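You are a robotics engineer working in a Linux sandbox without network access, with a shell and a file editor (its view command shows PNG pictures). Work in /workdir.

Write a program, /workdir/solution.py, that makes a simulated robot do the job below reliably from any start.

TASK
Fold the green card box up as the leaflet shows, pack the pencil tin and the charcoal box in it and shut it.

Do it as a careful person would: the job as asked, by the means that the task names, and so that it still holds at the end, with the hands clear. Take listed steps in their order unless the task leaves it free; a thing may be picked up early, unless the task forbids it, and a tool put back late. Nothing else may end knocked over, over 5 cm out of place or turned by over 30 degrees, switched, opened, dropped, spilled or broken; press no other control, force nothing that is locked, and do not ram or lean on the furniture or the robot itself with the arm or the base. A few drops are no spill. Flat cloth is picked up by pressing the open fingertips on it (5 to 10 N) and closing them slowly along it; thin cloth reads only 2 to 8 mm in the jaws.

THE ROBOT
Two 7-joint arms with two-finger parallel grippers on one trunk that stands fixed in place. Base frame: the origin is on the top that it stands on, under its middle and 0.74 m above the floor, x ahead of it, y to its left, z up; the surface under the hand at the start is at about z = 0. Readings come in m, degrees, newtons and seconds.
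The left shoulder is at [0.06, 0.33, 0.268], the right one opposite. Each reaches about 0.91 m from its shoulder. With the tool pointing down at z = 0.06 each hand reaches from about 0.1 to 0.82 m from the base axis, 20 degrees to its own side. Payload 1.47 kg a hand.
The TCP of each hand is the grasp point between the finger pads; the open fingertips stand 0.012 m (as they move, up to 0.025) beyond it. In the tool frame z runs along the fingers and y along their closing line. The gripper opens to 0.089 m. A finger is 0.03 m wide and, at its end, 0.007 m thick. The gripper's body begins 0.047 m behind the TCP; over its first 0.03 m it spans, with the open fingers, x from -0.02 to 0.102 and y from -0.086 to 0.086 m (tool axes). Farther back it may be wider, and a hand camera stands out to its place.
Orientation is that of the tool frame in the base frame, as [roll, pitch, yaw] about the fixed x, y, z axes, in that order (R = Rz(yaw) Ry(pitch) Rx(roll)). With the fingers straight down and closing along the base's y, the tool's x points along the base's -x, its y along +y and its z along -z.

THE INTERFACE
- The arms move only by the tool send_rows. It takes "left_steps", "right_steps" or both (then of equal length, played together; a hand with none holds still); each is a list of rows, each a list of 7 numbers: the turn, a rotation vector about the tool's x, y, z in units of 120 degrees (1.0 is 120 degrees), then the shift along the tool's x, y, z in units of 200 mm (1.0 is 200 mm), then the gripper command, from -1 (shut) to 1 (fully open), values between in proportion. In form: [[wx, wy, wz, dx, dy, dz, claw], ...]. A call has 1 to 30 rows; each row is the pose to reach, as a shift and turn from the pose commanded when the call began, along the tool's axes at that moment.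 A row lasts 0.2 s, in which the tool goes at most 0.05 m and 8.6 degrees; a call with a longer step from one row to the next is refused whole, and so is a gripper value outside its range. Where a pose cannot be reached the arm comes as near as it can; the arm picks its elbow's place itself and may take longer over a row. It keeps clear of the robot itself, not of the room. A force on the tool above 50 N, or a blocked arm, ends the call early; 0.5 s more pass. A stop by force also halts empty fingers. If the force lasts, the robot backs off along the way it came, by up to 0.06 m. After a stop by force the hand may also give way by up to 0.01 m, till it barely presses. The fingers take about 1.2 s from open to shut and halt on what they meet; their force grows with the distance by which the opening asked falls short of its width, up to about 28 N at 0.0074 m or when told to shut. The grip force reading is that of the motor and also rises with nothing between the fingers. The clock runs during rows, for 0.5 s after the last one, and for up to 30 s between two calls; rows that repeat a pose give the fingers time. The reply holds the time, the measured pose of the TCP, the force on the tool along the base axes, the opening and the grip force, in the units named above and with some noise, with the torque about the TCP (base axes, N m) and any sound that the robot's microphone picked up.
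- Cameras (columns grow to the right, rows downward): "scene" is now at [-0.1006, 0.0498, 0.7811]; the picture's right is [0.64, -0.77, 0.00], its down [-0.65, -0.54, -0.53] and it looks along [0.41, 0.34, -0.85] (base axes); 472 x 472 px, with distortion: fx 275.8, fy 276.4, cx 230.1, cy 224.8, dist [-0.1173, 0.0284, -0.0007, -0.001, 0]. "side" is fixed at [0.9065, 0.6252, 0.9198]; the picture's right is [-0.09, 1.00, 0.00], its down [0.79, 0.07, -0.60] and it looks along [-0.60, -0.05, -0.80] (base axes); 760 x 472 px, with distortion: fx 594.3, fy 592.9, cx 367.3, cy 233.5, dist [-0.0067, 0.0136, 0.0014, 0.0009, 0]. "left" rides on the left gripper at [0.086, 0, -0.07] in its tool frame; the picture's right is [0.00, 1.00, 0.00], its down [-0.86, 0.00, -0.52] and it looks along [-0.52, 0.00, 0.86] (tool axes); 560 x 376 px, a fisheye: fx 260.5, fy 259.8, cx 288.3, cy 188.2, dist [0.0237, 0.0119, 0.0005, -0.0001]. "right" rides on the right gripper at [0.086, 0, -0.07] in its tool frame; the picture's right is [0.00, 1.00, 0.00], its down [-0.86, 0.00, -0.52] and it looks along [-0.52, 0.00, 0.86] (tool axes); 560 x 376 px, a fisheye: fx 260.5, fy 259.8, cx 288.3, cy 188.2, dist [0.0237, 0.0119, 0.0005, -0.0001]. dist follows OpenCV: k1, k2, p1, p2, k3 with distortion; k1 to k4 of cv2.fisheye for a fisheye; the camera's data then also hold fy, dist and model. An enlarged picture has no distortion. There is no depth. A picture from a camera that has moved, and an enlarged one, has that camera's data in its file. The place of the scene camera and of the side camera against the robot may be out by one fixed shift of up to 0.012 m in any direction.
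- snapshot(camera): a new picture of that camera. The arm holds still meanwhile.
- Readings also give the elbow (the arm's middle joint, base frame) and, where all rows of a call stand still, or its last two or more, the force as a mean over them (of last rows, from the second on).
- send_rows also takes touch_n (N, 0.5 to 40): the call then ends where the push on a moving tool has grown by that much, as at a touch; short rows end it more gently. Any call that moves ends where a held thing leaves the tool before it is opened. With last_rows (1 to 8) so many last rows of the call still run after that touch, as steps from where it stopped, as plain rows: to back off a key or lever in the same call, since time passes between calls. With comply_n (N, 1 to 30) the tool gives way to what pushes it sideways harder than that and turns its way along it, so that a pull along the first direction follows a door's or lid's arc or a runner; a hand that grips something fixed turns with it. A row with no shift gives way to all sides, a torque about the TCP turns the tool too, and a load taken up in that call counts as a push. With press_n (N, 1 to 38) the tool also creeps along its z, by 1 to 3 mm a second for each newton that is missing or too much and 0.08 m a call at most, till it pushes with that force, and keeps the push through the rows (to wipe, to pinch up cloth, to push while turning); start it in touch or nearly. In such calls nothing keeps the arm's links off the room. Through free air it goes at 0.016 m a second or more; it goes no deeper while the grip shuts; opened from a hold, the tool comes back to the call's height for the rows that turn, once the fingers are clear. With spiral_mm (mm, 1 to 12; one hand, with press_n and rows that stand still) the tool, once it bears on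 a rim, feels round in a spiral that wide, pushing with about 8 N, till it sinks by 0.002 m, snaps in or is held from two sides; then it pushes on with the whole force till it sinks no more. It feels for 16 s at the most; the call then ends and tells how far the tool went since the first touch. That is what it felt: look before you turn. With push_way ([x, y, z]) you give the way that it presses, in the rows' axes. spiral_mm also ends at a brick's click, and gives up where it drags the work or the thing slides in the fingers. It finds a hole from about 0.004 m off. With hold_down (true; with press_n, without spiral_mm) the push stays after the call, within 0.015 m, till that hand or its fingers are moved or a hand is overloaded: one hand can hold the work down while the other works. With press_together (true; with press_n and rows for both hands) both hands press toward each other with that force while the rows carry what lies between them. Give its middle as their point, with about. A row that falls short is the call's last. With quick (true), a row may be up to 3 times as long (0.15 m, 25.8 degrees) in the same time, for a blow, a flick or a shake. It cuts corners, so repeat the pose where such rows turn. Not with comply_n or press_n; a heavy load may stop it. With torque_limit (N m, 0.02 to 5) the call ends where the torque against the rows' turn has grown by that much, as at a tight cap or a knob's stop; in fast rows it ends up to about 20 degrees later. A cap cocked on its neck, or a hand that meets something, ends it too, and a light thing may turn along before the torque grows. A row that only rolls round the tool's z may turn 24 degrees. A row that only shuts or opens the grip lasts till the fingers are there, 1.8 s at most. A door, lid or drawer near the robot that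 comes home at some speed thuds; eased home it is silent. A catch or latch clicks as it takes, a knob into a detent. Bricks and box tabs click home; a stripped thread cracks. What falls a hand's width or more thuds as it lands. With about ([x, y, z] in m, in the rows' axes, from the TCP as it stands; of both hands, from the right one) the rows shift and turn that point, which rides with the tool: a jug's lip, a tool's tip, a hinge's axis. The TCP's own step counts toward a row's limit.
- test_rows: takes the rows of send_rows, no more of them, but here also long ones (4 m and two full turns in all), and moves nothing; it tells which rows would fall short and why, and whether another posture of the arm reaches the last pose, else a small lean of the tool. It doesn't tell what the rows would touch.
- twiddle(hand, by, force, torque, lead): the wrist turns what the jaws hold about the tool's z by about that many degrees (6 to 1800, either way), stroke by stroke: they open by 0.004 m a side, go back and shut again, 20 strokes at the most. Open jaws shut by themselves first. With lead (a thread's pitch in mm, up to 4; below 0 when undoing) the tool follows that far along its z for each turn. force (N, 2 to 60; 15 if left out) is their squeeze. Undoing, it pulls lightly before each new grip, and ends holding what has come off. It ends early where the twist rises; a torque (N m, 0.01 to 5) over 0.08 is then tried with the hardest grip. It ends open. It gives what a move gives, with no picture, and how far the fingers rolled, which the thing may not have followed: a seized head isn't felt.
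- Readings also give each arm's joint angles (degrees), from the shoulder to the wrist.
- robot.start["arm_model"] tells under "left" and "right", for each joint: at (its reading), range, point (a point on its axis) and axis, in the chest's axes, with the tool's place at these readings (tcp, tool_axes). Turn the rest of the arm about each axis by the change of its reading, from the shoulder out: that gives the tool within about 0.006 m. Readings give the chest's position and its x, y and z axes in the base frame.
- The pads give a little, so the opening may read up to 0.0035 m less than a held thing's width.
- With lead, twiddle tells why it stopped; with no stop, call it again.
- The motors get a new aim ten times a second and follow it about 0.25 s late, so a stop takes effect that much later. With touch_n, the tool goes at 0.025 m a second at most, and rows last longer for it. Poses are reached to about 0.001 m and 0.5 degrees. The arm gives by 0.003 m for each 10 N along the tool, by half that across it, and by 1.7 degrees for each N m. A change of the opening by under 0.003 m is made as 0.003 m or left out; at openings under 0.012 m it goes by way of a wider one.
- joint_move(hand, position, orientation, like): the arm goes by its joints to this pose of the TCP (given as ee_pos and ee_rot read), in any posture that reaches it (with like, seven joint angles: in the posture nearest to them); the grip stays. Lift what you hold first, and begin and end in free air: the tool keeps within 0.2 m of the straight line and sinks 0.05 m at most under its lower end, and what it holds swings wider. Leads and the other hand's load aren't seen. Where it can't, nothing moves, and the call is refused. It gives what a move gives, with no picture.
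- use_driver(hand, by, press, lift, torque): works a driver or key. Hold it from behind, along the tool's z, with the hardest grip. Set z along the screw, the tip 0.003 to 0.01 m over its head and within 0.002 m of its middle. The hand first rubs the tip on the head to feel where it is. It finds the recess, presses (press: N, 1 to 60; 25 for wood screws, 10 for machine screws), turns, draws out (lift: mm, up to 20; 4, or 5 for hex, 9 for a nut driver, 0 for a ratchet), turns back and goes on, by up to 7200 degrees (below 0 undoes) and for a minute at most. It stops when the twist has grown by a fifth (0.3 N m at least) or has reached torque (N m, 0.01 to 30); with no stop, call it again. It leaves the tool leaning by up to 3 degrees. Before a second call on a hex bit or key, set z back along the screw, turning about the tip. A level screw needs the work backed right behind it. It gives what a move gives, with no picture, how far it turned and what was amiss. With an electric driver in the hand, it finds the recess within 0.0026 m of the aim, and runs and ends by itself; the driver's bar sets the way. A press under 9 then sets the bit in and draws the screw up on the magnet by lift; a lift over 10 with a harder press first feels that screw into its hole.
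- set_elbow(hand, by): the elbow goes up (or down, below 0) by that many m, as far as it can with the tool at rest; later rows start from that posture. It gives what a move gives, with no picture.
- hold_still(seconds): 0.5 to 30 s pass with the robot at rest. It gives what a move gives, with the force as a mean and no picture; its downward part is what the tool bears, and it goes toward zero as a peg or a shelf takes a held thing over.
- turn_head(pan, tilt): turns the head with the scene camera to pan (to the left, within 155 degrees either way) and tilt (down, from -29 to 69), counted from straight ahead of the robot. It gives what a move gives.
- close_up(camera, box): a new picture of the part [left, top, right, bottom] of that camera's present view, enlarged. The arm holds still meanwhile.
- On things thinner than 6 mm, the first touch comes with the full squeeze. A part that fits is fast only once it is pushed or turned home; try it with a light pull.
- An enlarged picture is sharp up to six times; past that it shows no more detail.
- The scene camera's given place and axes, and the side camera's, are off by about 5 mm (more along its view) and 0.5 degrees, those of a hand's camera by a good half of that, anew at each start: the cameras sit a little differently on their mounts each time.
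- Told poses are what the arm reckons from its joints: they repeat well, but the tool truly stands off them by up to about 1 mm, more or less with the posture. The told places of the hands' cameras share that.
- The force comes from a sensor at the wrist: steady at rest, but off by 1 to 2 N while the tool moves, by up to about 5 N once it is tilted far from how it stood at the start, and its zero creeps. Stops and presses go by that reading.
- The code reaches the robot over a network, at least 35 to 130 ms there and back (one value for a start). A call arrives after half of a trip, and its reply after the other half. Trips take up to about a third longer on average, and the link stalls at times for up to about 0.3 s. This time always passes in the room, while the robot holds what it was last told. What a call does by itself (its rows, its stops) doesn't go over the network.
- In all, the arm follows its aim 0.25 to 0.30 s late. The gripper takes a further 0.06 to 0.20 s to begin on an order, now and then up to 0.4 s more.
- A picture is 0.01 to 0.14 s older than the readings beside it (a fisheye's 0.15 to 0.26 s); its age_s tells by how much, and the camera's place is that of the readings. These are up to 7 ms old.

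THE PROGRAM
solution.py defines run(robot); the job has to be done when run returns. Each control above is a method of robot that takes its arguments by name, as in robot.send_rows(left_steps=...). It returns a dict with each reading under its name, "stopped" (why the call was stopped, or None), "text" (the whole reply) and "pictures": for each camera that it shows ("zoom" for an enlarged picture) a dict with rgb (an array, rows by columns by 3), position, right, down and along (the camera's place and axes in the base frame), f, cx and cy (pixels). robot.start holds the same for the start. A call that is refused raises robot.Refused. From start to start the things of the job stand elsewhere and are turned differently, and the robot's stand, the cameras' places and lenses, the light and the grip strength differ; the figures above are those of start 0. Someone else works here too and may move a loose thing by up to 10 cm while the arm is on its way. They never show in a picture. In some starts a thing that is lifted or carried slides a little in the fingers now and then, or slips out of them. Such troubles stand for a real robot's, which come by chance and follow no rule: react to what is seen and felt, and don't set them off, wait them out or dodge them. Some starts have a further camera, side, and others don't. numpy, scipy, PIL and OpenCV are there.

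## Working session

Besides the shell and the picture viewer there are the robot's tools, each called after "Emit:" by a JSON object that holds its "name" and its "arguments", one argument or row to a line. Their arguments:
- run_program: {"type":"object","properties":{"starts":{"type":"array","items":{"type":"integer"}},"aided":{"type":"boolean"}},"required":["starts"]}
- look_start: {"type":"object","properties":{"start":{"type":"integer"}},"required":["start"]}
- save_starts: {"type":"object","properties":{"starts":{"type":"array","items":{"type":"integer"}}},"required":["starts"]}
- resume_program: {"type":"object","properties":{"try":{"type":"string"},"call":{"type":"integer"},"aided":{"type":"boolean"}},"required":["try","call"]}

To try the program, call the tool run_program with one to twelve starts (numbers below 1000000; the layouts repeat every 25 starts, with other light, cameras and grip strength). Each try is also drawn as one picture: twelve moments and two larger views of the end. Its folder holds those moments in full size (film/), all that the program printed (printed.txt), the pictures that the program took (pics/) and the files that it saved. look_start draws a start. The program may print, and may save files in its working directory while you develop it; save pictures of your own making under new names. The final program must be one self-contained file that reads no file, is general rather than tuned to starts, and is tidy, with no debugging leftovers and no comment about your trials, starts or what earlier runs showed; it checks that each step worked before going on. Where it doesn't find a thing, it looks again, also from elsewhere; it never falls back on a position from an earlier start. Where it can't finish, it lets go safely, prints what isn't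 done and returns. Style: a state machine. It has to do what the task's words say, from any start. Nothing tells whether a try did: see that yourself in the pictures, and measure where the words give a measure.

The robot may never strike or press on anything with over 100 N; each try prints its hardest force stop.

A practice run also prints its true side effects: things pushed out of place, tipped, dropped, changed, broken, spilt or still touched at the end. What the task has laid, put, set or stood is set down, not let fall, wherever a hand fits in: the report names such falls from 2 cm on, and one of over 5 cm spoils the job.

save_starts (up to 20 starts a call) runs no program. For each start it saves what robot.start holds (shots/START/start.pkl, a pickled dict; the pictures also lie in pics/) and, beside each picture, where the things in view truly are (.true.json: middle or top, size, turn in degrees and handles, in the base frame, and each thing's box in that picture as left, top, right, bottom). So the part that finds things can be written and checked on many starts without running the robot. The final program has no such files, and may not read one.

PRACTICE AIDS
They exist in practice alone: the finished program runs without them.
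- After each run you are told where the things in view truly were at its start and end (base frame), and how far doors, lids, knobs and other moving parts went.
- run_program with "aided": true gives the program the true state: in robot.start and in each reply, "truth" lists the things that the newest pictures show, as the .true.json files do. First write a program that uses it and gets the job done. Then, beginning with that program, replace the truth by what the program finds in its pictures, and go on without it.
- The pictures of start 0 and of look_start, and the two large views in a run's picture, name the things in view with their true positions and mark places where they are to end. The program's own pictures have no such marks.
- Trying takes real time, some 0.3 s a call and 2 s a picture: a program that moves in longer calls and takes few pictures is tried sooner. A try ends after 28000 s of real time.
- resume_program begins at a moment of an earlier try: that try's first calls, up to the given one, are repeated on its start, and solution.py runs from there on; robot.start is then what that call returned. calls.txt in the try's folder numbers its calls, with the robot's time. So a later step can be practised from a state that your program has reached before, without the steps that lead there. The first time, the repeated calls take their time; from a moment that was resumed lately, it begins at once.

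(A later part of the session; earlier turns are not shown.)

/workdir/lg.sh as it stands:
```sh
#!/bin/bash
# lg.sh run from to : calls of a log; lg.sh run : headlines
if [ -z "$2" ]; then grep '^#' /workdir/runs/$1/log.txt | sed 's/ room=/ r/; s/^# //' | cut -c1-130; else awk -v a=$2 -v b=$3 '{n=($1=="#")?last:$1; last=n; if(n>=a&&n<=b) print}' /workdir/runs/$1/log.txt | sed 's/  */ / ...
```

```bash
cd /workdir; sed -n '145,156p;184,215p' steps.py | cut -c1-260; for r in 048 049 050; do echo == $r; tail -22 runs/${r}_start10/printed.txt | cut -c1-200; done
```

```text
def raise_back(b,B,F='left',K='right',cam=180):
    G=lambda z,w:(B@tip(down(cam),[0,-0.0782,z],0),w)
    R=Rz(-90)@Ry(-50)@down(90); h=K
    P=lambda y,z:(B@tip(R,[0,y,z],0),0)
    b.go(F,G(0.115,0),step=0.02)
    b.go(h,P(0.35,0.1),P(0.35,0.015)); b.chk(h); b.go(h,P(0.268,0.015),None); b.rep('under',h,B)
    b.go(F,G(0.03,0),None,step=0.015); b.rep('lowered',F,B)
    for pts in (((0.268,0.03),(0.262,0.055),(0.245,0.085)),((0.22,0.11),(0.19,0.13),(0.165,0.135)),((0.16,0.1),(0.145,0.06),(0.135,0.03)),((0.115,0.033),(0.10,0.038)),((0.085,0.04),)):
        b.go(h,*[P(*p) for p in pts],None,step=0.012); b.rep(f'back {pts[-1]}',h,B)
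    b.call('hold_still',seconds=8.0); b.rep('dwelt',h,B)
    b.go(h,P(0.13,0.04),P(0.18,0.06),P(0.21,0.08),None,step=0.02); b.rep('released',h,B)
def shut(b,B,F='left',K='right',cam=180):
def shut2(b,B,F='left',K='right'):
    def face(y,z,tilt): return (B@tip(Rz(90)@Ry(-tilt)@down(180),[0,y,z],0,x=-0.015),0)
    b.go(F,face(-0.12,0.11,25),face(-0.11,0.04,25)); b.chk(F); b.go(F,face(-0.084,0.04,25),step=0.01); b.rep('backstop',F,B)
    R=Rz(-90)@Ry(-45)@down(90)
    def P(be,lam,d):
        ps=be+lam; n=np.array([0,sin(ps),-cos(ps)])*0.008
        return (B@tip(R,np.array([0,0.0815+0.0494*cos(be)+d*cos(ps),0.0015+0.0494*sin(be)+d*sin(ps)])+n,0),0)
    def along(*path):
        for p,q in zip(path,path[1:]):
            b.go(K,*[P(*(np.array(p)+(np.array(q)-p)*s)) for s in (.25,.5,.75,1)],None,step=0.02); b.rep(f'{q}',K,B)
    b.go(K,P(45,10,0.085))
    along((45,10,0.085),(60,22,0.08),(78,22,0.075),(90,22,0.07),(90,40,0.064),(90,55,0.06),(90,65,0.058),(90,73,0.058))
    b.go(F,face(-0.10,0.04,25),face(-0.10,0.058,10),None,step=0.01); b.rep('ready',F,B); print('CALL',b.n)
    for y in (-0.085,-0.076,-0.068): b.go(F,face(y,0.058,10),None,step=0.005); b.rep('push',F,B)
    zoom(b,B,p=(0,0,0.03),half=110)
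    along((90,73,0.058),(90,78,0.059),(90,83,0.06),(90,88,0.061),(90,92,0.062))
    b.go(F,face(-0.10,0.06,10),None,step=0.01); b.rep('away',F,B)
    along((90,92,0.062),(90,97,0.064),(90,102,0.066))
    b.call('hold_still',seconds=3.0); b.rep('dwelt',K,B); print('CALL',b.n)
    b.go(K,T(p=[0,0,0.05])@b.cmd[K],None,step=0.01); b.rep('released',K,B)
    for i in range(3): b.call('hold_still',seconds=5.0); b.rep('after',F,B)
    zoom(b,B,p=(0,0,0.03),half=110)
== 048
4 grip t=233 p=[  0.3 -78.   53.6] F=[-0.  -0.4  0. ] w=9.7 g=27.4 O=[ 0  0 -1] box=[382, 539, 2],168.0,0 | FW=90 IW=93 LBE=86 LS=90 RBE=86 RFE=90 RS=90 WT=87  
6 moved t=238 p=[  1.4 -79.  142.9] F=[-0.1 -0.2 -0.4] w=34.8 g=0.1 O=[ 0  0 -1] box=[451, 599, 2],168.0,0 | FW=89 IW=92 LBE=86 LS=90 RBE=86 RFE=90 RS=89 WT=87  
9 hold t=243 p=[  1.6 270.6  29.6] F=[ 1.8  3.  28.3] w=0.0 g=21.6 O=[0 0 0] box=[451, 599, 2],168.0,0 | FW=89 IW=92 LBE=86 LS=90 RBE=86 RFE=90 RS=89 WT=87  
CALL 9 [-40.0, 17.5, -0.5, 109.0, 0.0, 53.8, 127.6]
[-33.9, -4.8, 9.1, 137.2, 0.8, 47.8, 52.9]
   !! 13 send_rows stopped in row 4 (left hand) the force on the tool changed by as much as was asked; the commanded pose now lies on the row's line, as far along as the tool got
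14 lift z0=0.0005 t=254 p=[15.8  1.9 37.2] F=[12.7 -1.5 -1. ] w=42.0 g=6.6 O=[-1  1 27] box=[452, 598, 2],168.0,0 | FW=89 IW=92 LBE=86 LS=89 RBE=86 RFE=90 RLW=17 RS=89 WT=87  
15 set t=255 p=[32.2  0.4 26.6] F=[-0.2  0.1  0.4] w=40.1 g=0.0 O=[-1  2 27] box=[452, 598, 2],168.0,0 | FW=89 IW=92 LBE=86 LS=89 RBE=86 RFE=90 RLW=2 RS=89 WT=87  
16 up 45 t=259 p=[11.7  1.3 46.5] F=[16.7 -3.3  4.5] w=42.0 g=8.6 O=[-4  2 27] box=[455, 597, 2],168.0,0 | FW=89 IW=92 LBE=86 LS=89 RBE=86 RFE=90 RLW=33 RS=89 WT=87  
17 over 155 t=262 p=[-46.2 -49.8  39.4] F=[ 0.4 -0.   0.2] w=38.8 g=0.1 O=[-8 -4 24] box=[488, 591, 2],162.0,0 | FW=89 IW=92 LBE=86 LS=89 RBE=85 RFE=90 RLW=21 RS=89 WT=87  
18 dwelt est 151.5 t=271 p=[-46.  -49.7  39.5] F=[ 0.1 -0.1  0.2] w=38.8 g=0.1 O=[-8 -4 24] box=[488, 591, 2],162.0,0 | FW=89 IW=92 LBE=86 LS=89 RBE=85 RFE=90 RLW=21 RS=89 WT=87  
19 free t=273 p=[ -5.6 -49.4 105.8] F=[-0.3 -0.3 -0.2] w=38.8 g=0.1 O=[-8 -3 25] box=[488, 591, 2],162.0,0 | FW=89 IW=92 LBE=86 LS=89 RBE=85 RFE=90 RLW=21 RS=89 WT=87  
   !! 23 send_rows stopped in row 4 (left hand) the force on the tool changed by as much as was asked; the commanded pose now lies on the row's line, as far along as the tool got
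24 lift z0=0.0007 t=284 p=[14.1  0.3 44. ] F=[ 9.5  1.5 -0.9] w=40.9 g=4.4 O=[ 0 -2 28] box=[477, 593, 2],163.0,0 | FW=89 IW=92 LBE=86 LLW=25 LS=89 RBE=85 RFE=90 RLW=21 RS=89 WT=87  
25 set t=285 p=[32.1 -0.5 26.9] F=[ 0.2 -0.3  0.6] w=38.8 g=0.0 O=[ 0 -2 28] box=[477, 593, 2],163.0,0 | FW=89 IW=92 LBE=86 LLW=6 LS=89 RBE=85 RFE=90 RLW=21 RS=89 WT=87  
26 up 45 t=288 p=[ 8.1  0.8 53.9] F=[8.1 3.1 3.2] w=40.5 g=4.5 O=[-3 -3 29] box=[472, 595, 2],163.0,0 | FW=89 IW=92 LBE=86 LLW=53 LS=89 RBE=85 RFE=90 RLW=21 RS=89 WT=87  
27 over 155 t=292 p=[-44.   49.4  42.5] F=[ 3.3 -0.1  2.4] w=39.5 g=1.7 O=[-2 -1 28] box=[469, 596, 2],164.0,0 | FW=89 IW=92 LBE=86 LLW=156 LS=89 RBE=85 RFE=90 RLW=21 RS=89 WT=87  
28 more 160 est 154.7 t=293 p=[-45.2  49.6  38.9] F=[ 2.7 -0.5  2.5] w=39.5 g=1.4 O=[-3 -1 28] box=[469, 596, 2],164.0,0 | FW=89 IW=92 LBE=86 LLW=162 LS=89 RBE=85 RFE=90 RLW=21 RS=89 WT=87  
29 dwelt est 157.8 t=302 p=[-46.7  49.6  38. ] F=[2.1 0.6 1.9] w=39.1 g=1.7 O=[-3 -1 28] box=[469, 596, 2],164.0,0 | FW=89 IW=92 LBE=86 LLW=164 LS=89 RBE=85 RFE=90 RLW=21 RS=89 WT=87  
30 free t=304 p=[ -6.3  49.1 105.1] F=[-0.1 -0.  -0.2] w=38.8 g=0.1 O=[-2 -1 28] box=[469, 596, 2],164.0,0 | FW=89 IW=92 LBE=86 LLW=98 LS=89 RBE=85 RFE=90 RLW=21 RS=89 WT=87  
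CALL 30
== 049
   !! 4 send_rows stopped in row 4 (left hand) the force on the tool changed by as much as was asked; the commanded pose now lies on the row's line, as far along as the tool got
5 lift 30 z0=0.0003 t=254 p=[12.6  1.  45.8] F=[12.8 -1.5  1.8] w=40.9 g=6.5 O=[-1  2 27] box=[453, 598, 2],168.0,0 | FW=89 IW=92 LBE=86 LFE=90 LS=89 RBE=86 RFE=90 RLW=30 RS=89 WT=87  
6 set t=256 p=[31.3  0.1 26.9] F=[0.8 0.7 3. ] w=38.4 g=0.1 O=[-1  2 27] box=[453, 598, 2],168.0,0 | FW=89 IW=92 LBE=86 LFE=90 LS=89 RBE=86 RFE=90 RLW=8 RS=89 WT=87  
7 lift 39 z0=0.0003 t=259 p=[ 6.1  0.6 52.9] F=[ 9.2 -0.5  4. ] w=41.2 g=5.0 O=[-2  3 27] box=[454, 598, 2],168.0,0 | FW=89 IW=92 LBE=86 LFE=90 LS=89 RBE=86 RFE=90 RLW=52 RS=89 WT=87  
8 set t=260 p=[31.3 -0.5 27.6] F=[-0.8  0.3  2.5] w=40.1 g=1.0 O=[-3  2 27] box=[454, 598, 2],168.0,0 | FW=89 IW=92 LBE=86 LFE=90 LS=89 RBE=86 RFE=90 RLW=17 RS=89 WT=87  
9 lift 39 z0=0.0003 t=264 p=[ 5.6  1.2 50.9] F=[ 3.2  0.6 -2.9] w=40.1 g=1.6 O=[-2  2 27] box=[454, 598, 2],168.0,0 | FW=89 IW=92 LBE=86 LFE=90 LS=89 RBE=86 RFE=90 RLW=56 RS=89 WT=87  
10 upright t=266 p=[-13.4   0.4  54.2] F=[4.4 0.  2.4] w=40.5 g=2.0 O=[-2  2 27] box=[454, 598, 2],168.0,0 | FW=89 IW=92 LBE=86 LFE=90 LS=89 RBE=86 RFE=90 RLW=84 RS=89 WT=87  
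11 over 157 t=268 p=[-43.2 -49.1  40.4] F=[2.5 2.2 4.2] w=40.5 g=1.8 O=[-3 -3 25] box=[462, 598, 2],167.0,0 | FW=89 IW=92 LBE=86 LFE=90 LS=89 RBE=86 RFE=90 RLW=151 RS=89 WT=87  
12 more 159 est 156.8 t=269 p=[-43.7 -49.   39.9] F=[2.5 2.4 4.1] w=40.1 g=1.1 O=[-4 -3 25] box=[462, 598, 2],167.0,0 | FW=89 IW=92 LBE=86 LFE=90 LS=89 RBE=86 RFE=90 RLW=153 RS=89 WT=87  
13 dwelt est 157.4 t=278 p=[-43.8 -49.   39.7] F=[2.2 2.3 3.9] w=40.1 g=1.3 O=[-3 -2 25] box=[462, 598, 2],167.0,0 | FW=89 IW=92 LBE=86 LFE=90 LS=89 RBE=86 RFE=90 RLW=154 RS=89 WT=87  
14 free t=280 p=[ -6.3 -50.  105.7] F=[-0.4  0.1  0.2] w=39.5 g=0.1 O=[-3 -3 25] box=[462, 598, 2],167.0,0 | FW=89 IW=92 LBE=86 LFE=90 LS=89 RBE=86 RFE=90 RLW=92 RS=89 WT=87  
   !! 18 send_rows stopped in row 4 (left hand) the force on the tool changed by as much as was asked; the commanded pose now lies on the row's line, as far along as the tool got
19 lift 30 z0=0.0006 t=289 p=[ 6.6  0.4 48.4] F=[-0.1  0.3  0.1] w=39.5 g=0.0 O=[ 0  0 27] box=[456, 599, 2],167.0,0 | FW=89 IW=92 LBE=86 LFE=90 LLW=6 LS=89 RBE=85 RFE=90 RLW=92 RS=89 WT=87  
20 set t=290 p=[31.1 -0.3 26.3] F=[-0.3 -0.2 -0.4] w=39.5 g=0.1 O=[ 0  0 27] box=[456, 599, 2],167.0,0 | FW=89 IW=92 LBE=86 LFE=90 LLW=6 LS=89 RBE=85 RFE=90 RLW=92 RS=89 WT=87  
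21 lift 39 z0=0.0006 t=294 p=[ 5.   0.8 55.7] F=[5.5 0.5 0.4] w=40.9 g=3.0 O=[ 0  0 27] box=[455, 599, 2],167.0,0 | FW=89 IW=92 LBE=86 LFE=90 LLW=54 LS=89 RBE=85 RFE=90 RLW=92 RS=89 WT=87  
22 upright t=295 p=[-13.    0.5  57.6] F=[ 3.9 -0.3  2.3] w=40.5 g=2.4 O=[ 0 -1 27] box=[455, 599, 2],167.0,0 | FW=89 IW=92 LBE=86 LFE=90 LLW=83 LS=89 RBE=85 RFE=90 RLW=92 RS=89 WT=87  
23 over 157 t=298 p=[-42.4  50.6  42.9] F=[ 1.1 -0.5  5.2] w=40.1 g=0.9 O=[-1  2 26] box=[449, 602, 2],169.0,0 | FW=89 IW=92 LBE=86 LFE=90 LLW=144 LS=89 RBE=85 RFE=90 RLW=92 RS=89 WT=87  
24 more 165 est 158.3 t=299 p=[-43.9  50.6  39.1] F=[ 0.3 -0.6  4.9] w=40.1 g=0.2 O=[-1  2 26] box=[449, 602, 2],169.0,0 | FW=89 IW=92 LBE=86 LFE=90 LLW=154 LS=89 RBE=85 RFE=90 RLW=92 RS=89 WT=87  
25 dwelt est 159.4 t=308 p=[-44.3  50.6  38.7] F=[-0.1 -0.4  4.3] w=40.1 g=0.0 O=[-1  2 26] box=[449, 602, 2],169.0,0 | FW=89 IW=92 LBE=86 LFE=90 LLW=156 LS=89 RBE=85 RFE=90 RLW=92 RS=89 WT=87  
26 free t=310 p=[ -6.2  50.3 105.5] F=[-0.3 -0.2  0. ] w=39.5 g=0.0 O=[-1  3 26] box=[449, 602, 2],169.0,0 | FW=89 IW=92 LBE=86 LFE=90 LLW=92 LS=89 RBE=85 RFE=90 RLW=92 RS=89 WT=87  
CALL 26
[59.9, 38.9, 2.2, 72.4, -1.7, 68.7, -15.8] [-38.7, 5.3, 4.3, 121.7, -0.7, 53.1, 43.8] CALL 29
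== 050
11 set t=339 p=[35.2 -0.2 28.5] F=[ 0.3 -0.5  1.4] w=30.0 g=0.1 O=[ 1 -3 27] box=[450, 596, 2],168.0,0 | FW=89 IW=92 LBE=86 LFE=90 LLW=92 LS=89 LF=5 RBE=85 RFE=90 RLW=92 RS=89 WT=87  
12 lift 39 z0=0.0007 t=342 p=[10.1  1.4 54.1] F=[10.  -1.5  4.8] w=30.8 g=5.0 O=[-1 -2 29] box=[451, 599, 2],168.0,0 | FW=89 IW=92 LBE=86 LFE=90 LLW=92 LS=89 LF=48 RBE=85 RFE=90 RLW=92 RS=89 WT=87  
13 set t=344 p=[35.4  0.  29.1] F=[ 0.5 -0.6  2.1] w=29.3 g=0.3 O=[-1 -2 29] box=[451, 599, 2],168.0,0 | FW=89 IW=92 LBE=86 LFE=90 LLW=92 LS=89 LF=7 RBE=85 RFE=90 RLW=92 RS=89 WT=87  
14 lift 39 z0=0.0007 t=348 p=[ 8.7  0.8 54.4] F=[ 8.  -0.7  3.4] w=31.5 g=4.4 O=[-3 -1 28] box=[451, 601, 2],169.0,0 | FW=89 IW=92 LBE=86 LFE=90 LLW=92 LS=89 LF=52 RBE=85 RFE=90 RLW=92 RS=89 WT=87  
15 upright t=349 p=[-3.3  0.5 56.2] F=[ 3.9 -0.1  0.1] w=30.8 g=1.5 O=[-3 -1 28] box=[451, 601, 2],169.0,0 | FW=89 IW=92 LBE=86 LFE=90 LLW=92 LS=89 LF=80 RBE=85 RFE=90 RLW=92 RS=89 WT=87  
16 over 168 t=352 p=[-34.9   0.2  40.4] F=[ 1.3 -0.7  3. ] w=30.0 g=0.3 O=[-3 -1 28] box=[451, 601, 2],169.0,0 | FW=89 IW=92 LBE=86 LFE=90 LLW=92 LS=89 LF=160 RBE=85 RFE=90 RLW=92 RS=89 WT=87  
17 more 174 est 168.6 t=353 p=[-35.7   0.2  37.5] F=[ 0.9 -0.5  3. ] w=30.0 g=0.3 O=[-3 -1 28] box=[451, 601, 2],169.0,0 | FW=89 IW=92 LBE=86 LFE=90 LLW=92 LS=89 LF=167 RBE=85 RFE=90 RLW=92 RS=89 WT=8
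18 dwelt est 169.2 t=361 p=[-35.7   0.2  37.2] F=[ 0.7 -0.3  2.6] w=30.0 g=0.1 O=[-3 -1 28] box=[451, 601, 2],169.0,0 | FW=89 IW=92 LBE=86 LFE=90 LLW=92 LS=89 LF=168 RBE=85 RFE=90 RLW=92 RS=89 WT=87  
19 free t=364 p=[  5.    0.3 107.7] F=[ 0.3 -0.3 -0.9] w=30.0 g=0.0 O=[-3 -1 28] box=[451, 601, 2],169.0,0 | FW=89 IW=92 LBE=86 LFE=90 LLW=92 LS=89 LF=100 RBE=85 RFE=90 RLW=92 RS=89 WT=87  
CALL 20
24 grip t=375 p=[  0.1 -77.7  54.7] F=[-0.2 -0.   0.2] w=9.7 g=28.4 O=[ 0  0 -1] box=[449, 598, 2],168.0,0 | FW=90 IW=94 LBE=86 LFE=90 LLW=92 LS=89 LF=100 RBE=85 RFE=90 RLW=92 RS=89 WT=87  
25 lifted t=378 p=[ -0.2 -77.5  94.5] F=[-0.1  0.3 -0.5] w=9.7 g=28.0 O=[0 0 0] box=[384, 464, 41],165.0,0 | FW=90 IW=94 LBE=86 LFE=90 LLW=92 LS=89 LF=100 RBE=85 RFE=90 RLW=92 RS=89 WT=86  
27 under t=381 p=[ -0.4 283.   31.9] F=[ 0.4  2.4 -0.3] w=0.0 g=22.9 O=[ 0 -1 -1] box=[384, 465, 41],165.0,0 | FW=90 IW=94 LBE=86 LFE=90 LLW=92 LS=89 L=3 LF=102 RBE=85 RFE=90 RLW=92 RS=89 WT=86  
28 lowered t=383 p=[ -0.  -77.9  54.9] F=[-0.3 -0.8 -0.1] w=9.7 g=28.1 O=[ 0  1 -1] box=[384, 464, 3],165.0,1 | FW=90 IW=94 LBE=86 LFE=90 LLW=92 LS=89 L=6 LF=100 RBE=85 RFE=90 RLW=92 RS=89 WT=86  
29 back 45 t=386 p=[ -0.5 214.4 121.7] F=[ 0.4  1.8 -0.6] w=0.0 g=22.7 O=[ 0 -1  0] box=[384, 465, 2],165.0,0 | BW=31 FW=90 IW=94 LBE=86 LFE=90 LLW=92 LS=89 L=22 LF=100 RBE=85 RFE=90 RLW=92 RS=89 WT=8
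30 back 70 t=387 p=[ -0.4 150.9 136.9] F=[ 0.4  1.5 -0.2] w=0.0 g=22.9 O=[ 0 -1  0] box=[384, 464, 2],165.0,0 | BW=58 FW=90 IW=94 LBE=86 LFE=90 LLW=92 LS=89 L=20 LF=100 RBE=85 RFE=90 RLW=92 RS=89 WT=8
31 back 90 t=389 p=[  0.3 107.1 127. ] F=[0.1 1.7 0.4] w=0.0 g=22.6 O=[ 0 -1  0] box=[384, 465, 2],165.0,0 | BW=78 FW=90 IW=94 LBE=89 LFE=90 LLW=92 LS=89 L=18 LF=100 RBE=85 RFE=90 RLW=92 RS=89 WT=86  
32 back 110 t=391 p=[  0.4  69.7 122.2] F=[ 0.4  2.8 -0.3] w=0.0 g=22.7 O=[ 0 -2 -1] box=[384, 465, 3],165.0,1 | BW=90 FW=90 IW=94 LBE=90 LFE=90 LLW=92 LS=89 L=29 LF=100 RBE=90 RFE=90 RLW=92 RS=89 WT=
33 dwelt t=400 p=[  0.4  69.8 122.6] F=[ 0.4  2.4 -0.2] w=0.0 g=23.0 O=[ 0 -2  0] box=[384, 464, 3],165.0,1 | BW=90 FW=90 IW=94 LBE=90 LFE=90 LLW=92 LS=89 L=30 LF=100 RBE=90 RFE=90 RLW=92 RS=89 WT=87 
CALL 34
35 released t=403 p=[ -0.6 204.1  94.3] F=[ 0.1  0.  -0.7] w=0.0 g=22.5 O=[0 0 0] box=[384, 464, 2],165.0,0 | BW=45 FW=90 IW=94 LBE=90 LFE=90 LLW=92 LS=89 L=14 LF=100 RBE=90 RFE=90 RLW=92 RS=89 WT=86 
CALL 36
```

```bash
cd /workdir; for s in 0 10 7; do echo == $s; grep -E "[LR]BE=" runs/066_start$s/log.txt | sed 's/  */ /g; s/ send / /; s/<crease//' | cut -c1-150; done; grep -E "back \(|dwelt|released|under" runs/05[2-6]_start10/printed.txt | cut -c1-220 | head -20
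```

```text
== 0
 39 t=82 fold:1039 l tip=[ 29.4 -33.6 25.2] F=[3.7 3.7 8.4] w=61.2 O=[-5 -4 24] RBE=-4 RFE=-4 RS=137
 40 t=83 fold:1042 l tip=[ 27.3 -33.8 22.8] F=[ 5.6 7.4 13.8] w=61.9 O=[-5 -3 24] RBE=-16 RFE=-16 RS=142
 41 t=84 fold:1042 l tip=[ 26.6 -33.7 21.2] F=[ 6.1 7.7 14.5] w=61.9 O=[-5 -4 24] RBE=-23 RFE=-23 RS=145
 42 t=92 hold fold:1043 l tip=[ 26.4 -33.9 20.6] F=[ 5.4 6.6 13. ] w=61.6 O=[-5 -4 23] RBE=-28 RFE=-28 RS=147
 43 t=95 fold:1044 l tip=[ 81.5 -34.8 87.6] F=[ 0.1 -0. -0.1] w=59.8 O=[-5 -4 24] RBE=-13 RFE=-13 RS=87
 75 t=164 fold:1039 l tip=[-30. -35.8 26. ] F=[-3.5 2. 7.5] w=61.2 O=[ 4 -5 21] LBE=-2 LFE=-2 LS=136
 76 t=165 fold:1042 l tip=[-28.6 -35.8 24. ] F=[-4.7 3.3 10.9] w=61.6 O=[ 4 -5 21] LBE=-10 LFE=-10 LS=140
 77 t=167 fold:1042 l tip=[-28.6 -35.9 21.9] F=[-6.4 4.7 13.3] w=61.9 O=[ 4 -5 21] LBE=-18 LFE=-18 LS=143
 78 t=168 fold:1042 l tip=[-28.9 -35.9 20.5] F=[-6.9 5. 13.1] w=62.3 O=[ 4 -5 21] LBE=-24 LFE=-24 LS=145
 79 t=176 hold fold:1043 l tip=[-28.6 -36.1 19.9] F=[-6.2 4.2 12.2] w=61.9 O=[ 4 -5 21] LBE=-28 LFE=-28 LS=147
 80 t=178 fold:1044 l tip=[-82.3 -34.6 86.9] F=[-0.3 -0.1 0.1] w=59.8 O=[ 4 -4 21] LBE=-13 LFE=-13 LS=87
 96 t=213 ear:1064 l tip=[-50.5 53.9 10.2] F=[ 0.6 0.1 -0.1] w=0.0 O=[ 0 4 28] LBE=146 LS=84
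 98 t=221 ear:1066 l tip=[-125.5 49.9 35.1] F=[ 0. 0.4 -0.4] w=0.0 O=[ 1 3 28] LBE=85
 137 t=301 ear:1064 l tip=[50.7 53.8 9.9] F=[-0.5 0.1 -0.2] w=0.0 O=[-1 3 28] RBE=145 RS=84
 139 t=309 ear:1066 l tip=[125.3 50.3 35. ] F=[-0. 0.1 -0.2] w=0.0 O=[-1 4 28] RBE=84 RS=77
 157 t=371 hold:967 r tip=[ 4.7 48.9 14.6] F=[ 0.3 -4.7 22.2] w=0.0 LBE=80 LS=90
 209 t=488 hold:967 r tip=[ 2.4 48.5 14.5] F=[-2.7 -4.1 22.6] w=0.0 LBE=75
 374 t=884 back_wall:1144 l tip=[ 0.6 105.4 43.7] F=[-3.2 21.3 8.3] w=0.0 O=[ 1 -18 8] BW=29 F=61 FW=90 LBE=158 LW=107 L=108 RBE=158 RW=107
 376 t=896 back_wall:1146 l tip=[ -0.5 260.4 119.8] F=[0. 0.3 0.5] w=0.0 O=[0 0 1] F=60 FW=90 LBE=94 LS=89 LW=92 L=61 RBE=94
== 10
 28 t=59 fold:1039 l tip=[ 29.8 -32.4 24.8] F=[5.8 3.2 8.5] w=61.6 O=[-3 -2 26] RBE=-6 RFE=-6 RS=138
 29 t=60 fold:1042 l tip=[ 27.7 -32.3 22.1] F=[ 6.2 8.2 15.3] w=61.9 O=[-3 -2 26] RBE=-20 RFE=-20 RS=144
 30 t=61 fold:1042 l tip=[ 27.1 -32.5 20.5] F=[ 6.4 7.6 15.4] w=61.9 O=[-3 -2 25] RBE=-28 RFE=-28 RS=147
 31 t=70 hold fold:1043 l tip=[ 26. -32.6 19.9] F=[ 4.9 6.5 12.7] w=61.6 O=[-3 -3 25] RBE=-38 RFE=-38 RS=149
 32 t=72 fold:1044 l tip=[ 82.3 -34.3 87.4] F=[ 0.3 -0. 0. ] w=60.0 O=[-3 -2 25] RBE=-18 RFE=-18 RS=88
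 42 t=95 fold:1039 l tip=[-30.7 -34.2 26.4] F=[-2.4 2.2 6.7] w=60.8 O=[ 1 -2 26] LBE=-1 LFE=-1 LS=135
 43 t=96 fold:1042 l tip=[-29.6 -34.3 24. ] F=[-4.4 4.7 11. ] w=61.6 O=[ 1 -2 26] LBE=-10 LFE=-10 LS=140
 44 t=97 fold:1042 l tip=[-29.6 -34.3 21.3] F=[-6. 4.2 13. ] w=61.9 O=[ 1 -2 26] LBE=-18 LFE=-18 LS=143
 45 t=98 fold:1042 l tip=[-30.2 -34.1 19.2] F=[-7.7 5.6 14.1] w=62.9 O=[ 1 -2 26] LBE=-26 LFE=-26 LS=146
 46 t=107 hold fold:1043 l tip=[-29.2 -34.4 17.9] F=[-6.4 4.6 12.2] w=62.3 O=[ 1 -2 26] LBE=-38 LFE=-38 LS=149
 47 t=109 fold:1044 l tip=[-81.3 -34.3 87.6] F=[0.3 0.2 0.3] w=60.0 O=[ 1 -2 26] LBE=-17 LFE=-17 LS=88
 63 t=141 ear:1064 l tip=[-49.8 53.6 9.6] F=[ 0.4 0.3 -0.1] w=0.0 O=[ 3 4 29] LBE=146 LS=86
 65 t=149 ear:1066 l tip=[-124.7 49.5 34.6] F=[-0.3 0.1 0.3] w=0.0 O=[ 2 4 29] LBE=85
 94 t=218 ear:1064 l tip=[54. 56.8 10.7] F=[-0.4 -0. 0.9] w=0.0 O=[ 4 3 29] RBE=145 RS=85
 96 t=226 ear:1066 l tip=[122.8 50.1 34.7] F=[-0.3 -0.1 0.7] w=0.0 O=[ 4 3 29] RBE=84
 109 t=251 hold:967 r tip=[-2.8 49.1 14. ] F=[-0.4 -2.2 21.9] w=0.0 RBE=82 RS=90
 133 t=305 hold:967 r tip=[-3. 49. 14.] F=[ 0.8 -3.5 22. ] w=0.0 RBE=74
== 7
 58 t=142 fold:1039 l tip=[ 29.3 -33. 24.7] F=[4.5 3.9 9. ] w=60.8 O=[-5 -2 26] RBE=-6 RFE=-6 RS=138
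 59 t=143 fold:1042 l tip=[ 27.8 -33.1 21.7] F=[ 5.8 8.9 14.1] w=61.7 O=[-5 -2 27] RBE=-18 RFE=-18 RS=143
 60 t=144 fold:1042 l tip=[ 27.7 -33. 21.1] F=[ 5.8 7.5 13.3] w=61.7 O=[-5 -2 26] RBE=-24 RFE=-24 RS=145
 61 t=153 hold fold:1043 l tip=[ 27. -33.4 20.3] F=[ 5.4 7.2 13. ] w=61.7 O=[-5 -2 26] RBE=-28 RFE=-28 RS=147
 62 t=155 fold:1044 l tip=[ 81.6 -34.7 87.3] F=[-0.1 -0.1 -0.3] w=59.5 O=[-5 -2 26] RBE=-13 RFE=-13 RS=87
 98 t=241 fold:1039 l tip=[-30. -34.5 26.1] F=[-3.4 3.4 7.7] w=61.7 O=[ 2 -4 23] LBE=-3 LFE=-3 LS=136
 99 t=242 fold:1042 l tip=[-28.9 -34.5 23.6] F=[-4.7 5.5 11.4] w=62.0 O=[ 2 -4 23] LBE=-12 LFE=-12 LS=141
 100 t=243 fold:1042 l tip=[-29.2 -34.5 21.4] F=[-6.5 6.9 13.2] w=62.9 O=[ 2 -4 23] LBE=-20 LFE=-20 LS=144
 101 t=244 fold:1042 l tip=[-29.2 -34.5 19.3] F=[-7.5 7.4 14.1] w=63.2 O=[ 3 -4 23] LBE=-28 LFE=-28 LS=147
 102 t=253 hold fold:1043 l tip=[-27.3 -34.6 17.3] F=[-5.3 5.7 10.8] w=62.3 O=[ 3 -4 23] LBE=-48 LFE=-48 LS=152
 103 t=255 fold:1044 l tip=[-81.3 -34.5 88. ] F=[-0.5 0.5 -0.1] w=60.5 O=[ 3 -4 23] LBE=-22 LFE=-22 LS=90
 120 t=291 ear:1064 l tip=[50.3 54. 10.8] F=[-1.1 0.5 0.2] w=0.0 O=[-2 4 30] RBE=146 RS=85
 122 t=300 ear:1066 l tip=[125.1 50.9 34.9] F=[-0.7 0.7 -0.7] w=0.0 O=[ 0 3 29] RBE=85 RS=84
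 129 t=312 ear:1062 l tip=[-123.1 120.4 10.4] F=[-0.3 0.3 0. ] w=0.0 O=[-1 3 29] LBE=-21
 130 t=315 ear:1064 l tip=[-49.9 54. 10.3] F=[0.5 0.4 0. ] w=0.0 O=[-1 3 29] LBE=145 LS=87
 132 t=323 ear:1066 l tip=[-125.1 49.9 35.2] F=[-0.3 0.6 0. ] w=0.0 O=[ 0 3 29] LBE=84
 185 t=443 hold:967 r tip=[ 2.9 48.8 13.6] F=[-0.9 -3.6 25.7] w=0.0 LBE=82 LS=91
 204 t=493 front_wall:1120 l tip=[ -0.4 -79.3 53.5] F=[0.4 0.2 1.1] w=32.9 O=[-1 -1 26] FW=66 IW=48 LBE=81 RFE=88 RS=88 WT=67 STOP row 3 (left hand): 
 217 t=515 hold:967 r tip=[ 2.8 49.1 13.7] F=[-1.1 -1.3 26.4] w=0.0 LBE=80
 240 t=555 hold:967 r tip=[ 2.8 49.4 13.9] F=[-1. -3. 26.3] w=0.0 LBE=78
 252 t=576 front_wall:1120 l tip=[ 0.7 -78.5 59.9] F=[ 0.5 0.6 -0.2] w=33.2 O=[-2 2 27] FW=54 IW=53 LBE=77 LFE=89 RFE=86 WT=60 STOP row 3 (left hand):
runs/052_start10/printed.txt:18 dwelt est 113.1 t=354 p=[-17.3   0.4  55.5] F=[ 3.4  0.2 -0.1] w=30.8 g=1.2 O=[-3 -1 28] box=[451, 601, 2],169.0,0 | FW=89 IW=92 LBE=86 LFE=90 LLW=92 LS=89 LF=109 RBE=85 RFE=90 RLW=92 RS=8
runs/052_start10/printed.txt:27 under t=373 p=[ -0.8 287.9  29.4] F=[ 0.  11.9 -0.7] w=0.0 g=22.7 O=[  1 -11  -1] box=[388, 474, 39],165.0,4 | FW=90 IW=96 LBE=86 LFE=90 LLW=92 LS=89 L=4 LF=70 RBE=85 RFE=90 RLW=92 RS=89 W
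runs/052_start10/printed.txt:31 dwelt t=388 p=[  0.2  69.3 123.1] F=[ 0.5  1.8 -0.2] w=0.0 g=23.1 O=[ 0 -1  0] box=[384, 465, 2],165.0,0 | BW=28 FW=90 IW=96 LBE=86 LFE=90 LLW=104 LS=89 L=105 LF=51 RBE=85 RFE=90 RLW=104 R
runs/052_start10/printed.txt:32 released t=391 p=[ -0.  203.6  94.4] F=[ 0.3  0.4 -0.5] w=0.0 g=22.9 O=[0 0 0] box=[384, 465, 2],165.0,0 | BW=11 FW=90 IW=96 LBE=86 LFE=90 LLW=92 LS=89 L=58 LF=51 RBE=85 RFE=90 RLW=92 RS=8
runs/052_start10/printed.txt:49 dwelt t=432 p=[  0.8 -67.   74.2] F=[-0.2 -0.6  0.4] w=0.0 g=21.9 O=[1 0 5] box=[385, 471, 2],165.0,0 | BW=30 FW=89 IW=94 LBE=172 LFE=90 LLW=103 LS=89 L=127 LF=80 RBE=172 RFE=90 RLW=103 RS
runs/053_start10/printed.txt:3 under t=375 p=[  0.2 287.4  30.9] F=[ 0.3  4.3 -0.7] w=0.0 g=22.5 O=[ 0 -4  0] box=[385, 468, 86],165.0,1 | LF=82 RBE=85 
runs/053_start10/printed.txt:5 back (0.245, 0.085) t=380 p=[  0.4 263.5 101.9] F=[ 0.6  1.3 -1.3] w=0.0 g=22.0 O=[ 0 -1  1] box=[384, 465, 4],165.0,1 | L=13 LF=59 RBE=85 
runs/053_start10/printed.txt:6 back (0.165, 0.135) t=382 p=[ -0.3 183.8 151.4] F=[ 0.6  1.1 -0.9] w=0.0 g=22.4 O=[ 0 -1  2] box=[384, 465, 3],165.0,1 | BW=53 L=10 LF=58 RBE=85 
runs/053_start10/printed.txt:7 back (0.135, 0.03) t=385 p=[ -0.4 153.4  46.4] F=[ 0.  1. -1.] w=0.0 g=22.9 O=[0 0 1] box=[384, 465, 2],165.0,0 | BW=40 L=29 LF=58 
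runs/053_start10/printed.txt:8 back (0.1, 0.038) t=387 p=[  0.1 118.8  55.2] F=[-0.1  3.5  0.5] w=0.0 g=22.7 O=[ 0 -3  0] box=[384, 467, 2],165.0,0 | BW=70 L=23 LF=58 
runs/053_start10/printed.txt:9 back (0.085, 0.04) t=388 p=[  0.2 104.   56.4] F=[ 0.2  2.8 -0.3] w=0.0 g=21.9 O=[ 1 -2  1] box=[384, 466, 2],165.0,0 | BW=90 L=19 LF=58 
runs/053_start10/printed.txt:10 dwelt t=397 p=[  0.1 104.1  56.5] F=[ 0.3  2.7 -0.3] w=0.0 g=22.7 O=[ 0 -2  0] box=[384, 465, 2],165.0,0 | BW=90 L=19 LF=58 
runs/053_start10/printed.txt:11 released t=399 p=[  0.5 228.9  96.1] F=[ 0.4 -0.1 -0.5] w=0.0 g=22.3 O=[0 0 1] box=[384, 465, 2],165.0,0 | BW=45 L=17 LF=58 
runs/053_start10/printed.txt:27 dwelt t=438 p=[  0.5 -64.5  73. ] F=[ 0.9 -1.6 -0.2] w=0.0 g=22.3 O=[0 3 2] box=[387, 472, 2],165.0,0 | BW=86 L=63 LF=120 
runs/054_start10/printed.txt:17 dwelt t=438 p=[ -0.2 -65.6  83.2] F=[ 2.3  1.9 13. ] w=0.0 g=22.3 O=[0 0 0] box=[385, 469, 2],165.0,0 | BW=90 L=88 LF=3 
runs/055_start10/printed.txt:17 dwelt t=441 p=[  0.  -57.2  73.2] F=[-0.2  0.4  0.2] w=12.0 g=0.1 O=[0 2 3] box=[395, 486, 2],164.0,0 | BW=48 L=18 LF=51 
runs/056_start10/printed.txt:23 dwelt t=439 p=[-0.7 31.  71.1] F=[0.7 2.5 7.3] w=0.0 g=22.3 O=[0 0 0] box=[387, 475, 2],165.0,0 | BW=91 L=92 LF=88 
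runs/056_start10/printed.txt:24 released t=441 p=[ -0.5  32.6 112.2] F=[ 0.2  0.4 -0.5] w=0.0 g=22.2 O=[0 0 0] box=[387, 475, 2],165.0,0 | BW=88 L=94 LF=86 
```

```bash
cd /workdir; ./lg.sh 066_start7 186 205 130; echo; ./lg.sh 066_start0 212 238 130; echo;  ./lg.sh 066_start10 157 178 130
```

```text
 186 t=446 travel<view:806 l tip=[65.3 15.1 135.9] F=[-0. 0.4 0.1] w=35.3 O=[-1 -4 26] 
 187 t=446 snap view:927 
 188 t=448 travel<land:806 l tip=[11.6 -147.7 93.6] F=[-0.1 0.5 0.2] w=40.0 O=[-1 -3 26] 
 189 t=449 travel<land:806 l tip=[0.4 -176.2 86.4] F=[-0. 0.4 0.2] w=40.0 O=[-1 -3 26] 
 190 t=453 land<front_wall:991 l tip=[0.7 -176. 8.5] F=[-0. 0.4 0.] w=40.0 O=[-1 -3 26] 
 191 t=454 land<front_wall:994 l tip=[0.7 -175.9 3.2] F=[-0.2 0.3 0.6] w=40.0 O=[-1 -3 26] 
 192 t=458 front_wall:1098 l tip=[0.6 -147.6 39.3] F=[1.9 -8.1 4.1] w=41.5 O=[-3 2 28] IW=16 WT=30
 193 t=459 front_wall:1099 l tip=[-0.1 -171.8 3.3] F=[-0.1 0.4 0.5] w=40.0 O=[-3 2 27] IW=1 WT=7
 194 t=463 front_wall:1100 l tip=[-0.5 -124.2 68.2] F=[-0.8 -2.2 0.] w=40.3 O=[-2 2 27] FW=26 IW=14 LFE=86 WT=32
 195 t=466 front_wall:1106 l tip=[-0.6 -61.8 73.] F=[-1.2 -1.6 1.6] w=40.3 O=[-2 2 27] FW=48 IW=13 LFE=88 WT=76
 196 t=469 front_wall:1107 l tip=[-0.4 -39.4 54.6] F=[1.6 -0.1 6.3] w=40.3 O=[-2 2 27] FW=61 IW=12 RFE=88 RS=90 WT=98
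 197 t=477 hold front_wall:1108 l tip=[-0.6 -39.3 54.6] F=[1.6 -0.1 6.3] w=40.3 O=[-2 2 27] 
 198 t=480 front_wall:1109 l tip=[-0. -157.8 68.1] F=[-0.6 0.3 1.1] w=53.6 O=[-2 2 28] FW=33 IW=4 RFE=85 RS=88 WT=57
 199 t=484 front_wall:1114 l tip=[-0.9 -62.8 46.1] F=[-1.2 -1.9 5.6] w=57.3 O=[-2 1 27] FW=76 IW=5 LFE=89 RFE=88 WT=89
 200 t=487 front_wall:1115 l tip=[-0.9 -64.2 19.] F=[-0.4 6.9 7.4] w=36.9 O=[-1 1 27] FW=87 IW=75 RFE=89 RS=90 WT=72
 201 t=488 front_wall:1116 l tip=[-0.8 -69. 9.6] F=[0. 9.9 13.6] w=32.9 O=[-1 0 26] FW=89 WT=88
 202 t=490 front_wall:1117 l tip=[-1. -68.9 9.7] F=[0.2 14.1 13.7] w=31.9 O=[-1 -1 26] 
 203 t=492 front_wall:1119 l tip=[-0.9 -75.4 10.6] F=[-0.1 7.3 10.3] w=45.6 O=[0 -2 26] FW=90 IW=79 WT=84
 204 t=493 front_wall:1120 l tip=[-0.4 -79.3 53.5] F=[0.4 0.2 1.1] w=32.9 O=[-1 -1 26] FW=66 IW=48 LBE=81 RFE=88 RS=88 WT=67 STOP 
 205 t=494 front_wall:1120 l tip=[0. -79.3 84.8] F=[0.2 0.8 0.] w=31.6 O=[-1 -2 26] FW=50 IW=43 RFE=85 WT=59
# TROUBLE at 205 in crease: the inner wall doesn't come home

 212 t=494 travel<land:806 l tip=[-4.1 -160.3 92.2] F=[0.2 -0.1 -0.1] w=39.9 O=[-3 -4 22] 
 213 t=495 travel<land:806 l tip=[0.1 -176.3 87.5] F=[0.3 -0.6 0.] w=39.9 O=[-3 -4 22] 
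 214 t=496 join travel<land:806 
 215 t=500 land<front_wall:991 l tip=[-0.5 -176. 9.] F=[0.1 -0.2 0.4] w=39.9 O=[-3 -4 23] 
 216 t=502 land<front_wall:994 l tip=[-0.3 -176.6 3.6] F=[0. -0.3 0.1] w=39.9 O=[-3 -3 23] 
 217 t=505 front_wall:1098 l tip=[0.3 -147.5 39.5] F=[0.5 -9.8 3.9] w=42.0 O=[-4 2 25] IW=16 WT=29
 218 t=506 front_wall:1099 l tip=[0.2 -171.5 3.9] F=[-0.1 -0.4 -0.1] w=39.9 O=[-4 2 25] IW=1 WT=7
 219 t=511 front_wall:1100 l tip=[-0.6 -124.9 69.] F=[-0.4 -3.5 0.9] w=40.9 O=[-4 2 25] FW=28 IW=14 WT=28
 220 t=513 front_wall:1106 l tip=[0.1 -62.4 74.2] F=[0.2 -2.3 2.7] w=40.3 O=[-4 2 25] FW=80 IW=8 LFE=88 LS=86 RFE=88 WT=23
 221 t=516 front_wall:1107 l tip=[0.5 -39.4 55.6] F=[0.4 -2. 7.2] w=40.9 O=[-4 2 25] FW=91 IW=13 LFE=94 LS=87 RFE=93 WT=71
 222 t=525 hold front_wall:1108 l tip=[0.5 -38.3 54.4] F=[0.3 -1. 5.7] w=40.3 O=[-4 2 25] IW=11 WT=77
 223 t=528 front_wall:1109 l tip=[0. -157.3 68.3] F=[0.2 -0.6 0.6] w=53.9 O=[-3 1 25] FW=41 IW=2 LFE=85 RFE=86 WT=37
 224 t=531 front_wall:1114 l tip=[0.8 -61.2 44.1] F=[0.4 -2. 2.2] w=54.2 O=[-3 1 25] FW=91 IW=9 LFE=94 RFE=93 WT=69
 225 t=534 front_wall:1115 l tip=[0.3 -67.1 19.2] F=[-0.1 -1. 0.3] w=31.5 O=[-3 1 25] FW=90 IW=46 LFE=91 LS=90 RFE=91 RS=90 WT=97 
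 226 t=535 front_wall:1115 l tip=[0.2 -67.6 18.5] F=[0.1 -0.1 4.5] w=31.1 O=[-3 2 25] IW=46
 227 t=537 front_wall:1116 l tip=[-0.4 -70.8 5.6] F=[0.2 2.8 4.4] w=28.7 O=[-3 1 25] IW=61 LFE=90 RFE=90
 228 t=538 front_wall:1117 l tip=[-0.4 -78.3 7.1] F=[0.4 -5.6 -1.7] w=9.1 O=[-3 1 25] IW=110 WT=71
 229 t=540 front_wall:1119 l tip=[-0.3 -79.5 6.3] F=[0.1 -0.4 -0.1] w=31.5 O=[-3 1 25] IW=101 WT=78
 230 t=541 front_wall:1120 l tip=[-0. -79.6 84.9] F=[0.2 -0.3 0.1] w=31.5 O=[-3 1 25] 
 231 t=543 front_wall:1123 l tip=[0.1 -73.4 59.1] F=[-0.1 -0.3 -0.1] w=0.0 O=[-3 1 25] 
 232 t=544 front_wall:1124 l tip=[0.3 -74. 53.6] F=[0.2 -0.4 -0.1] w=0.0 O=[-3 1 25] IW=98 WT=81 !!heard click, click
 233 t=549 front_wall:1125 l tip=[-0.2 -75.7 52.5] F=[1.6 4.8 16.7] w=0.0 O=[-2 0 24] IW=97 WT=82
 234 t=550 front_wall:1126 l tip=[-0.1 -73.6 77.4] F=[0.2 -0.3 -0.1] w=0.0 O=[-2 1 25] 
 235 t=552 travel<view:806 l tip=[81.5 55.8 88.6] F=[-0.2 -0.5 -0.1] w=0.0 O=[-2 0 24] 
 236 t=552 snap view<check:927 
# OK front wall {'FW': 90, 'WT': 82, 'IW': 97, 'RS': 90, 'RFE': 90, 'LS': 90, 'LFE': 90}
 237 t=556 release<choose:981 r tip=[0.8 46.9 81.] F=[-0.2 -0.6 0.1] w=0.0 
 238 t=558 hold release<choose:982 r tip=[0.8 46.8 80.9] F=[-0.1 -0.6 0.] w=0.0 

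 157 t=364 travel<land:806 l tip=[-19.7 -144.1 103.9] F=[-0.1 0.3 -0.1] w=40.1 O=[2 1 23] 
 158 t=366 travel<land:806 l tip=[-0.4 -176.8 88.2] F=[0.1 -0.3 0.] w=40.1 O=[2 1 23] 
 159 t=367 join travel<land:806 
 160 t=371 land<front_wall:991 l tip=[0.6 -176.2 9.4] F=[0.2 -0.1 0.] w=40.1 O=[2 1 23] 
 161 t=373 land<front_wall:994 l tip=[0.4 -176.6 3.] F=[0.1 0.3 0.1] w=40.1 O=[2 1 23] 
 162 t=376 front_wall:1098 l tip=[0.2 -148. 39.1] F=[2.4 -9.5 4.8] w=42.0 O=[2 4 24] IW=20 WT=25
 163 t=378 front_wall:1099 l tip=[-0.6 -171.3 3.3] F=[0.3 -0.1 0.9] w=40.1 O=[2 3 24] IW=4 WT=6
 164 t=382 front_wall:1100 l tip=[0.5 -125. 68.] F=[1.5 -2.3 0.4] w=40.5 O=[2 4 24] FW=28 IW=18 WT=24
 165 t=384 front_wall:1106 l tip=[-0.9 -61.2 73.8] F=[-0.7 -1.3 2.] w=40.5 O=[2 4 25] FW=83 IW=11 LFE=89 LS=86 WT=18
 166 t=387 front_wall:1107 l tip=[0.1 -39. 54.5] F=[2.7 -1.5 6.9] w=40.5 O=[2 4 25] FW=91 IW=16 LFE=94 LS=87 RFE=91 WT=73
 167 t=396 hold front_wall:1108 l tip=[0.1 -38.7 54.] F=[1.8 -1.8 5.8] w=40.5 O=[2 4 24] IW=14 WT=76
 168 t=399 front_wall:1109 l tip=[0. -157.1 67.6] F=[0.1 -0.1 -0.1] w=53.6 O=[2 4 25] FW=41 IW=5 LFE=84 RFE=89 WT=38
 169 t=403 front_wall:1114 l tip=[-0.3 -61. 44.1] F=[-0.1 -1.9 1.5] w=54.0 O=[2 3 24] FW=90 IW=11 LFE=93 RFE=90 WT=67
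 170 t=406 front_wall:1115 l tip=[-0.6 -66.9 18.7] F=[-0.5 -0.6 0.] w=33.6 O=[2 3 24] FW=89 IW=45 LFE=90 LS=90 RS=90 WT=96 STOP ro
 171 t=407 front_wall:1115 l tip=[-0.5 -67. 18.4] F=[-1.4 0.9 2.9] w=33.3 O=[2 3 24] 
 172 t=409 front_wall:1116 l tip=[-0. -71.3 5.5] F=[0.5 1.7 2.6] w=28.9 O=[2 3 24] IW=62
 173 t=410 front_wall:1117 l tip=[0.6 -78.7 7.] F=[-0.4 -4.8 -0.1] w=9.1 O=[2 2 24] FW=90 IW=109 WT=71
 174 t=412 front_wall:1119 l tip=[0.3 -79.4 6.4] F=[-0.1 0.3 0.1] w=31.5 O=[2 2 24] IW=101 WT=78
 175 t=413 front_wall:1120 l tip=[0.3 -79.7 85.] F=[0.1 0.2 -0.4] w=31.5 O=[2 2 24] 
 176 t=415 front_wall:1123 l tip=[-0.6 -73.7 59.6] F=[0. 0. 0.2] w=0.0 O=[2 2 24] WT=79
 177 t=416 front_wall:1124 l tip=[-0. -73.3 52.8] F=[0.2 -0.3 0.1] w=0.0 O=[2 2 24] IW=98 WT=81 !!heard click, click
 178 t=421 front_wall:1125 l tip=[-1.6 -74.8 51.8] F=[3. 2.9 14.7] w=0.0 O=[1 0 23] IW=94 WT=85
```

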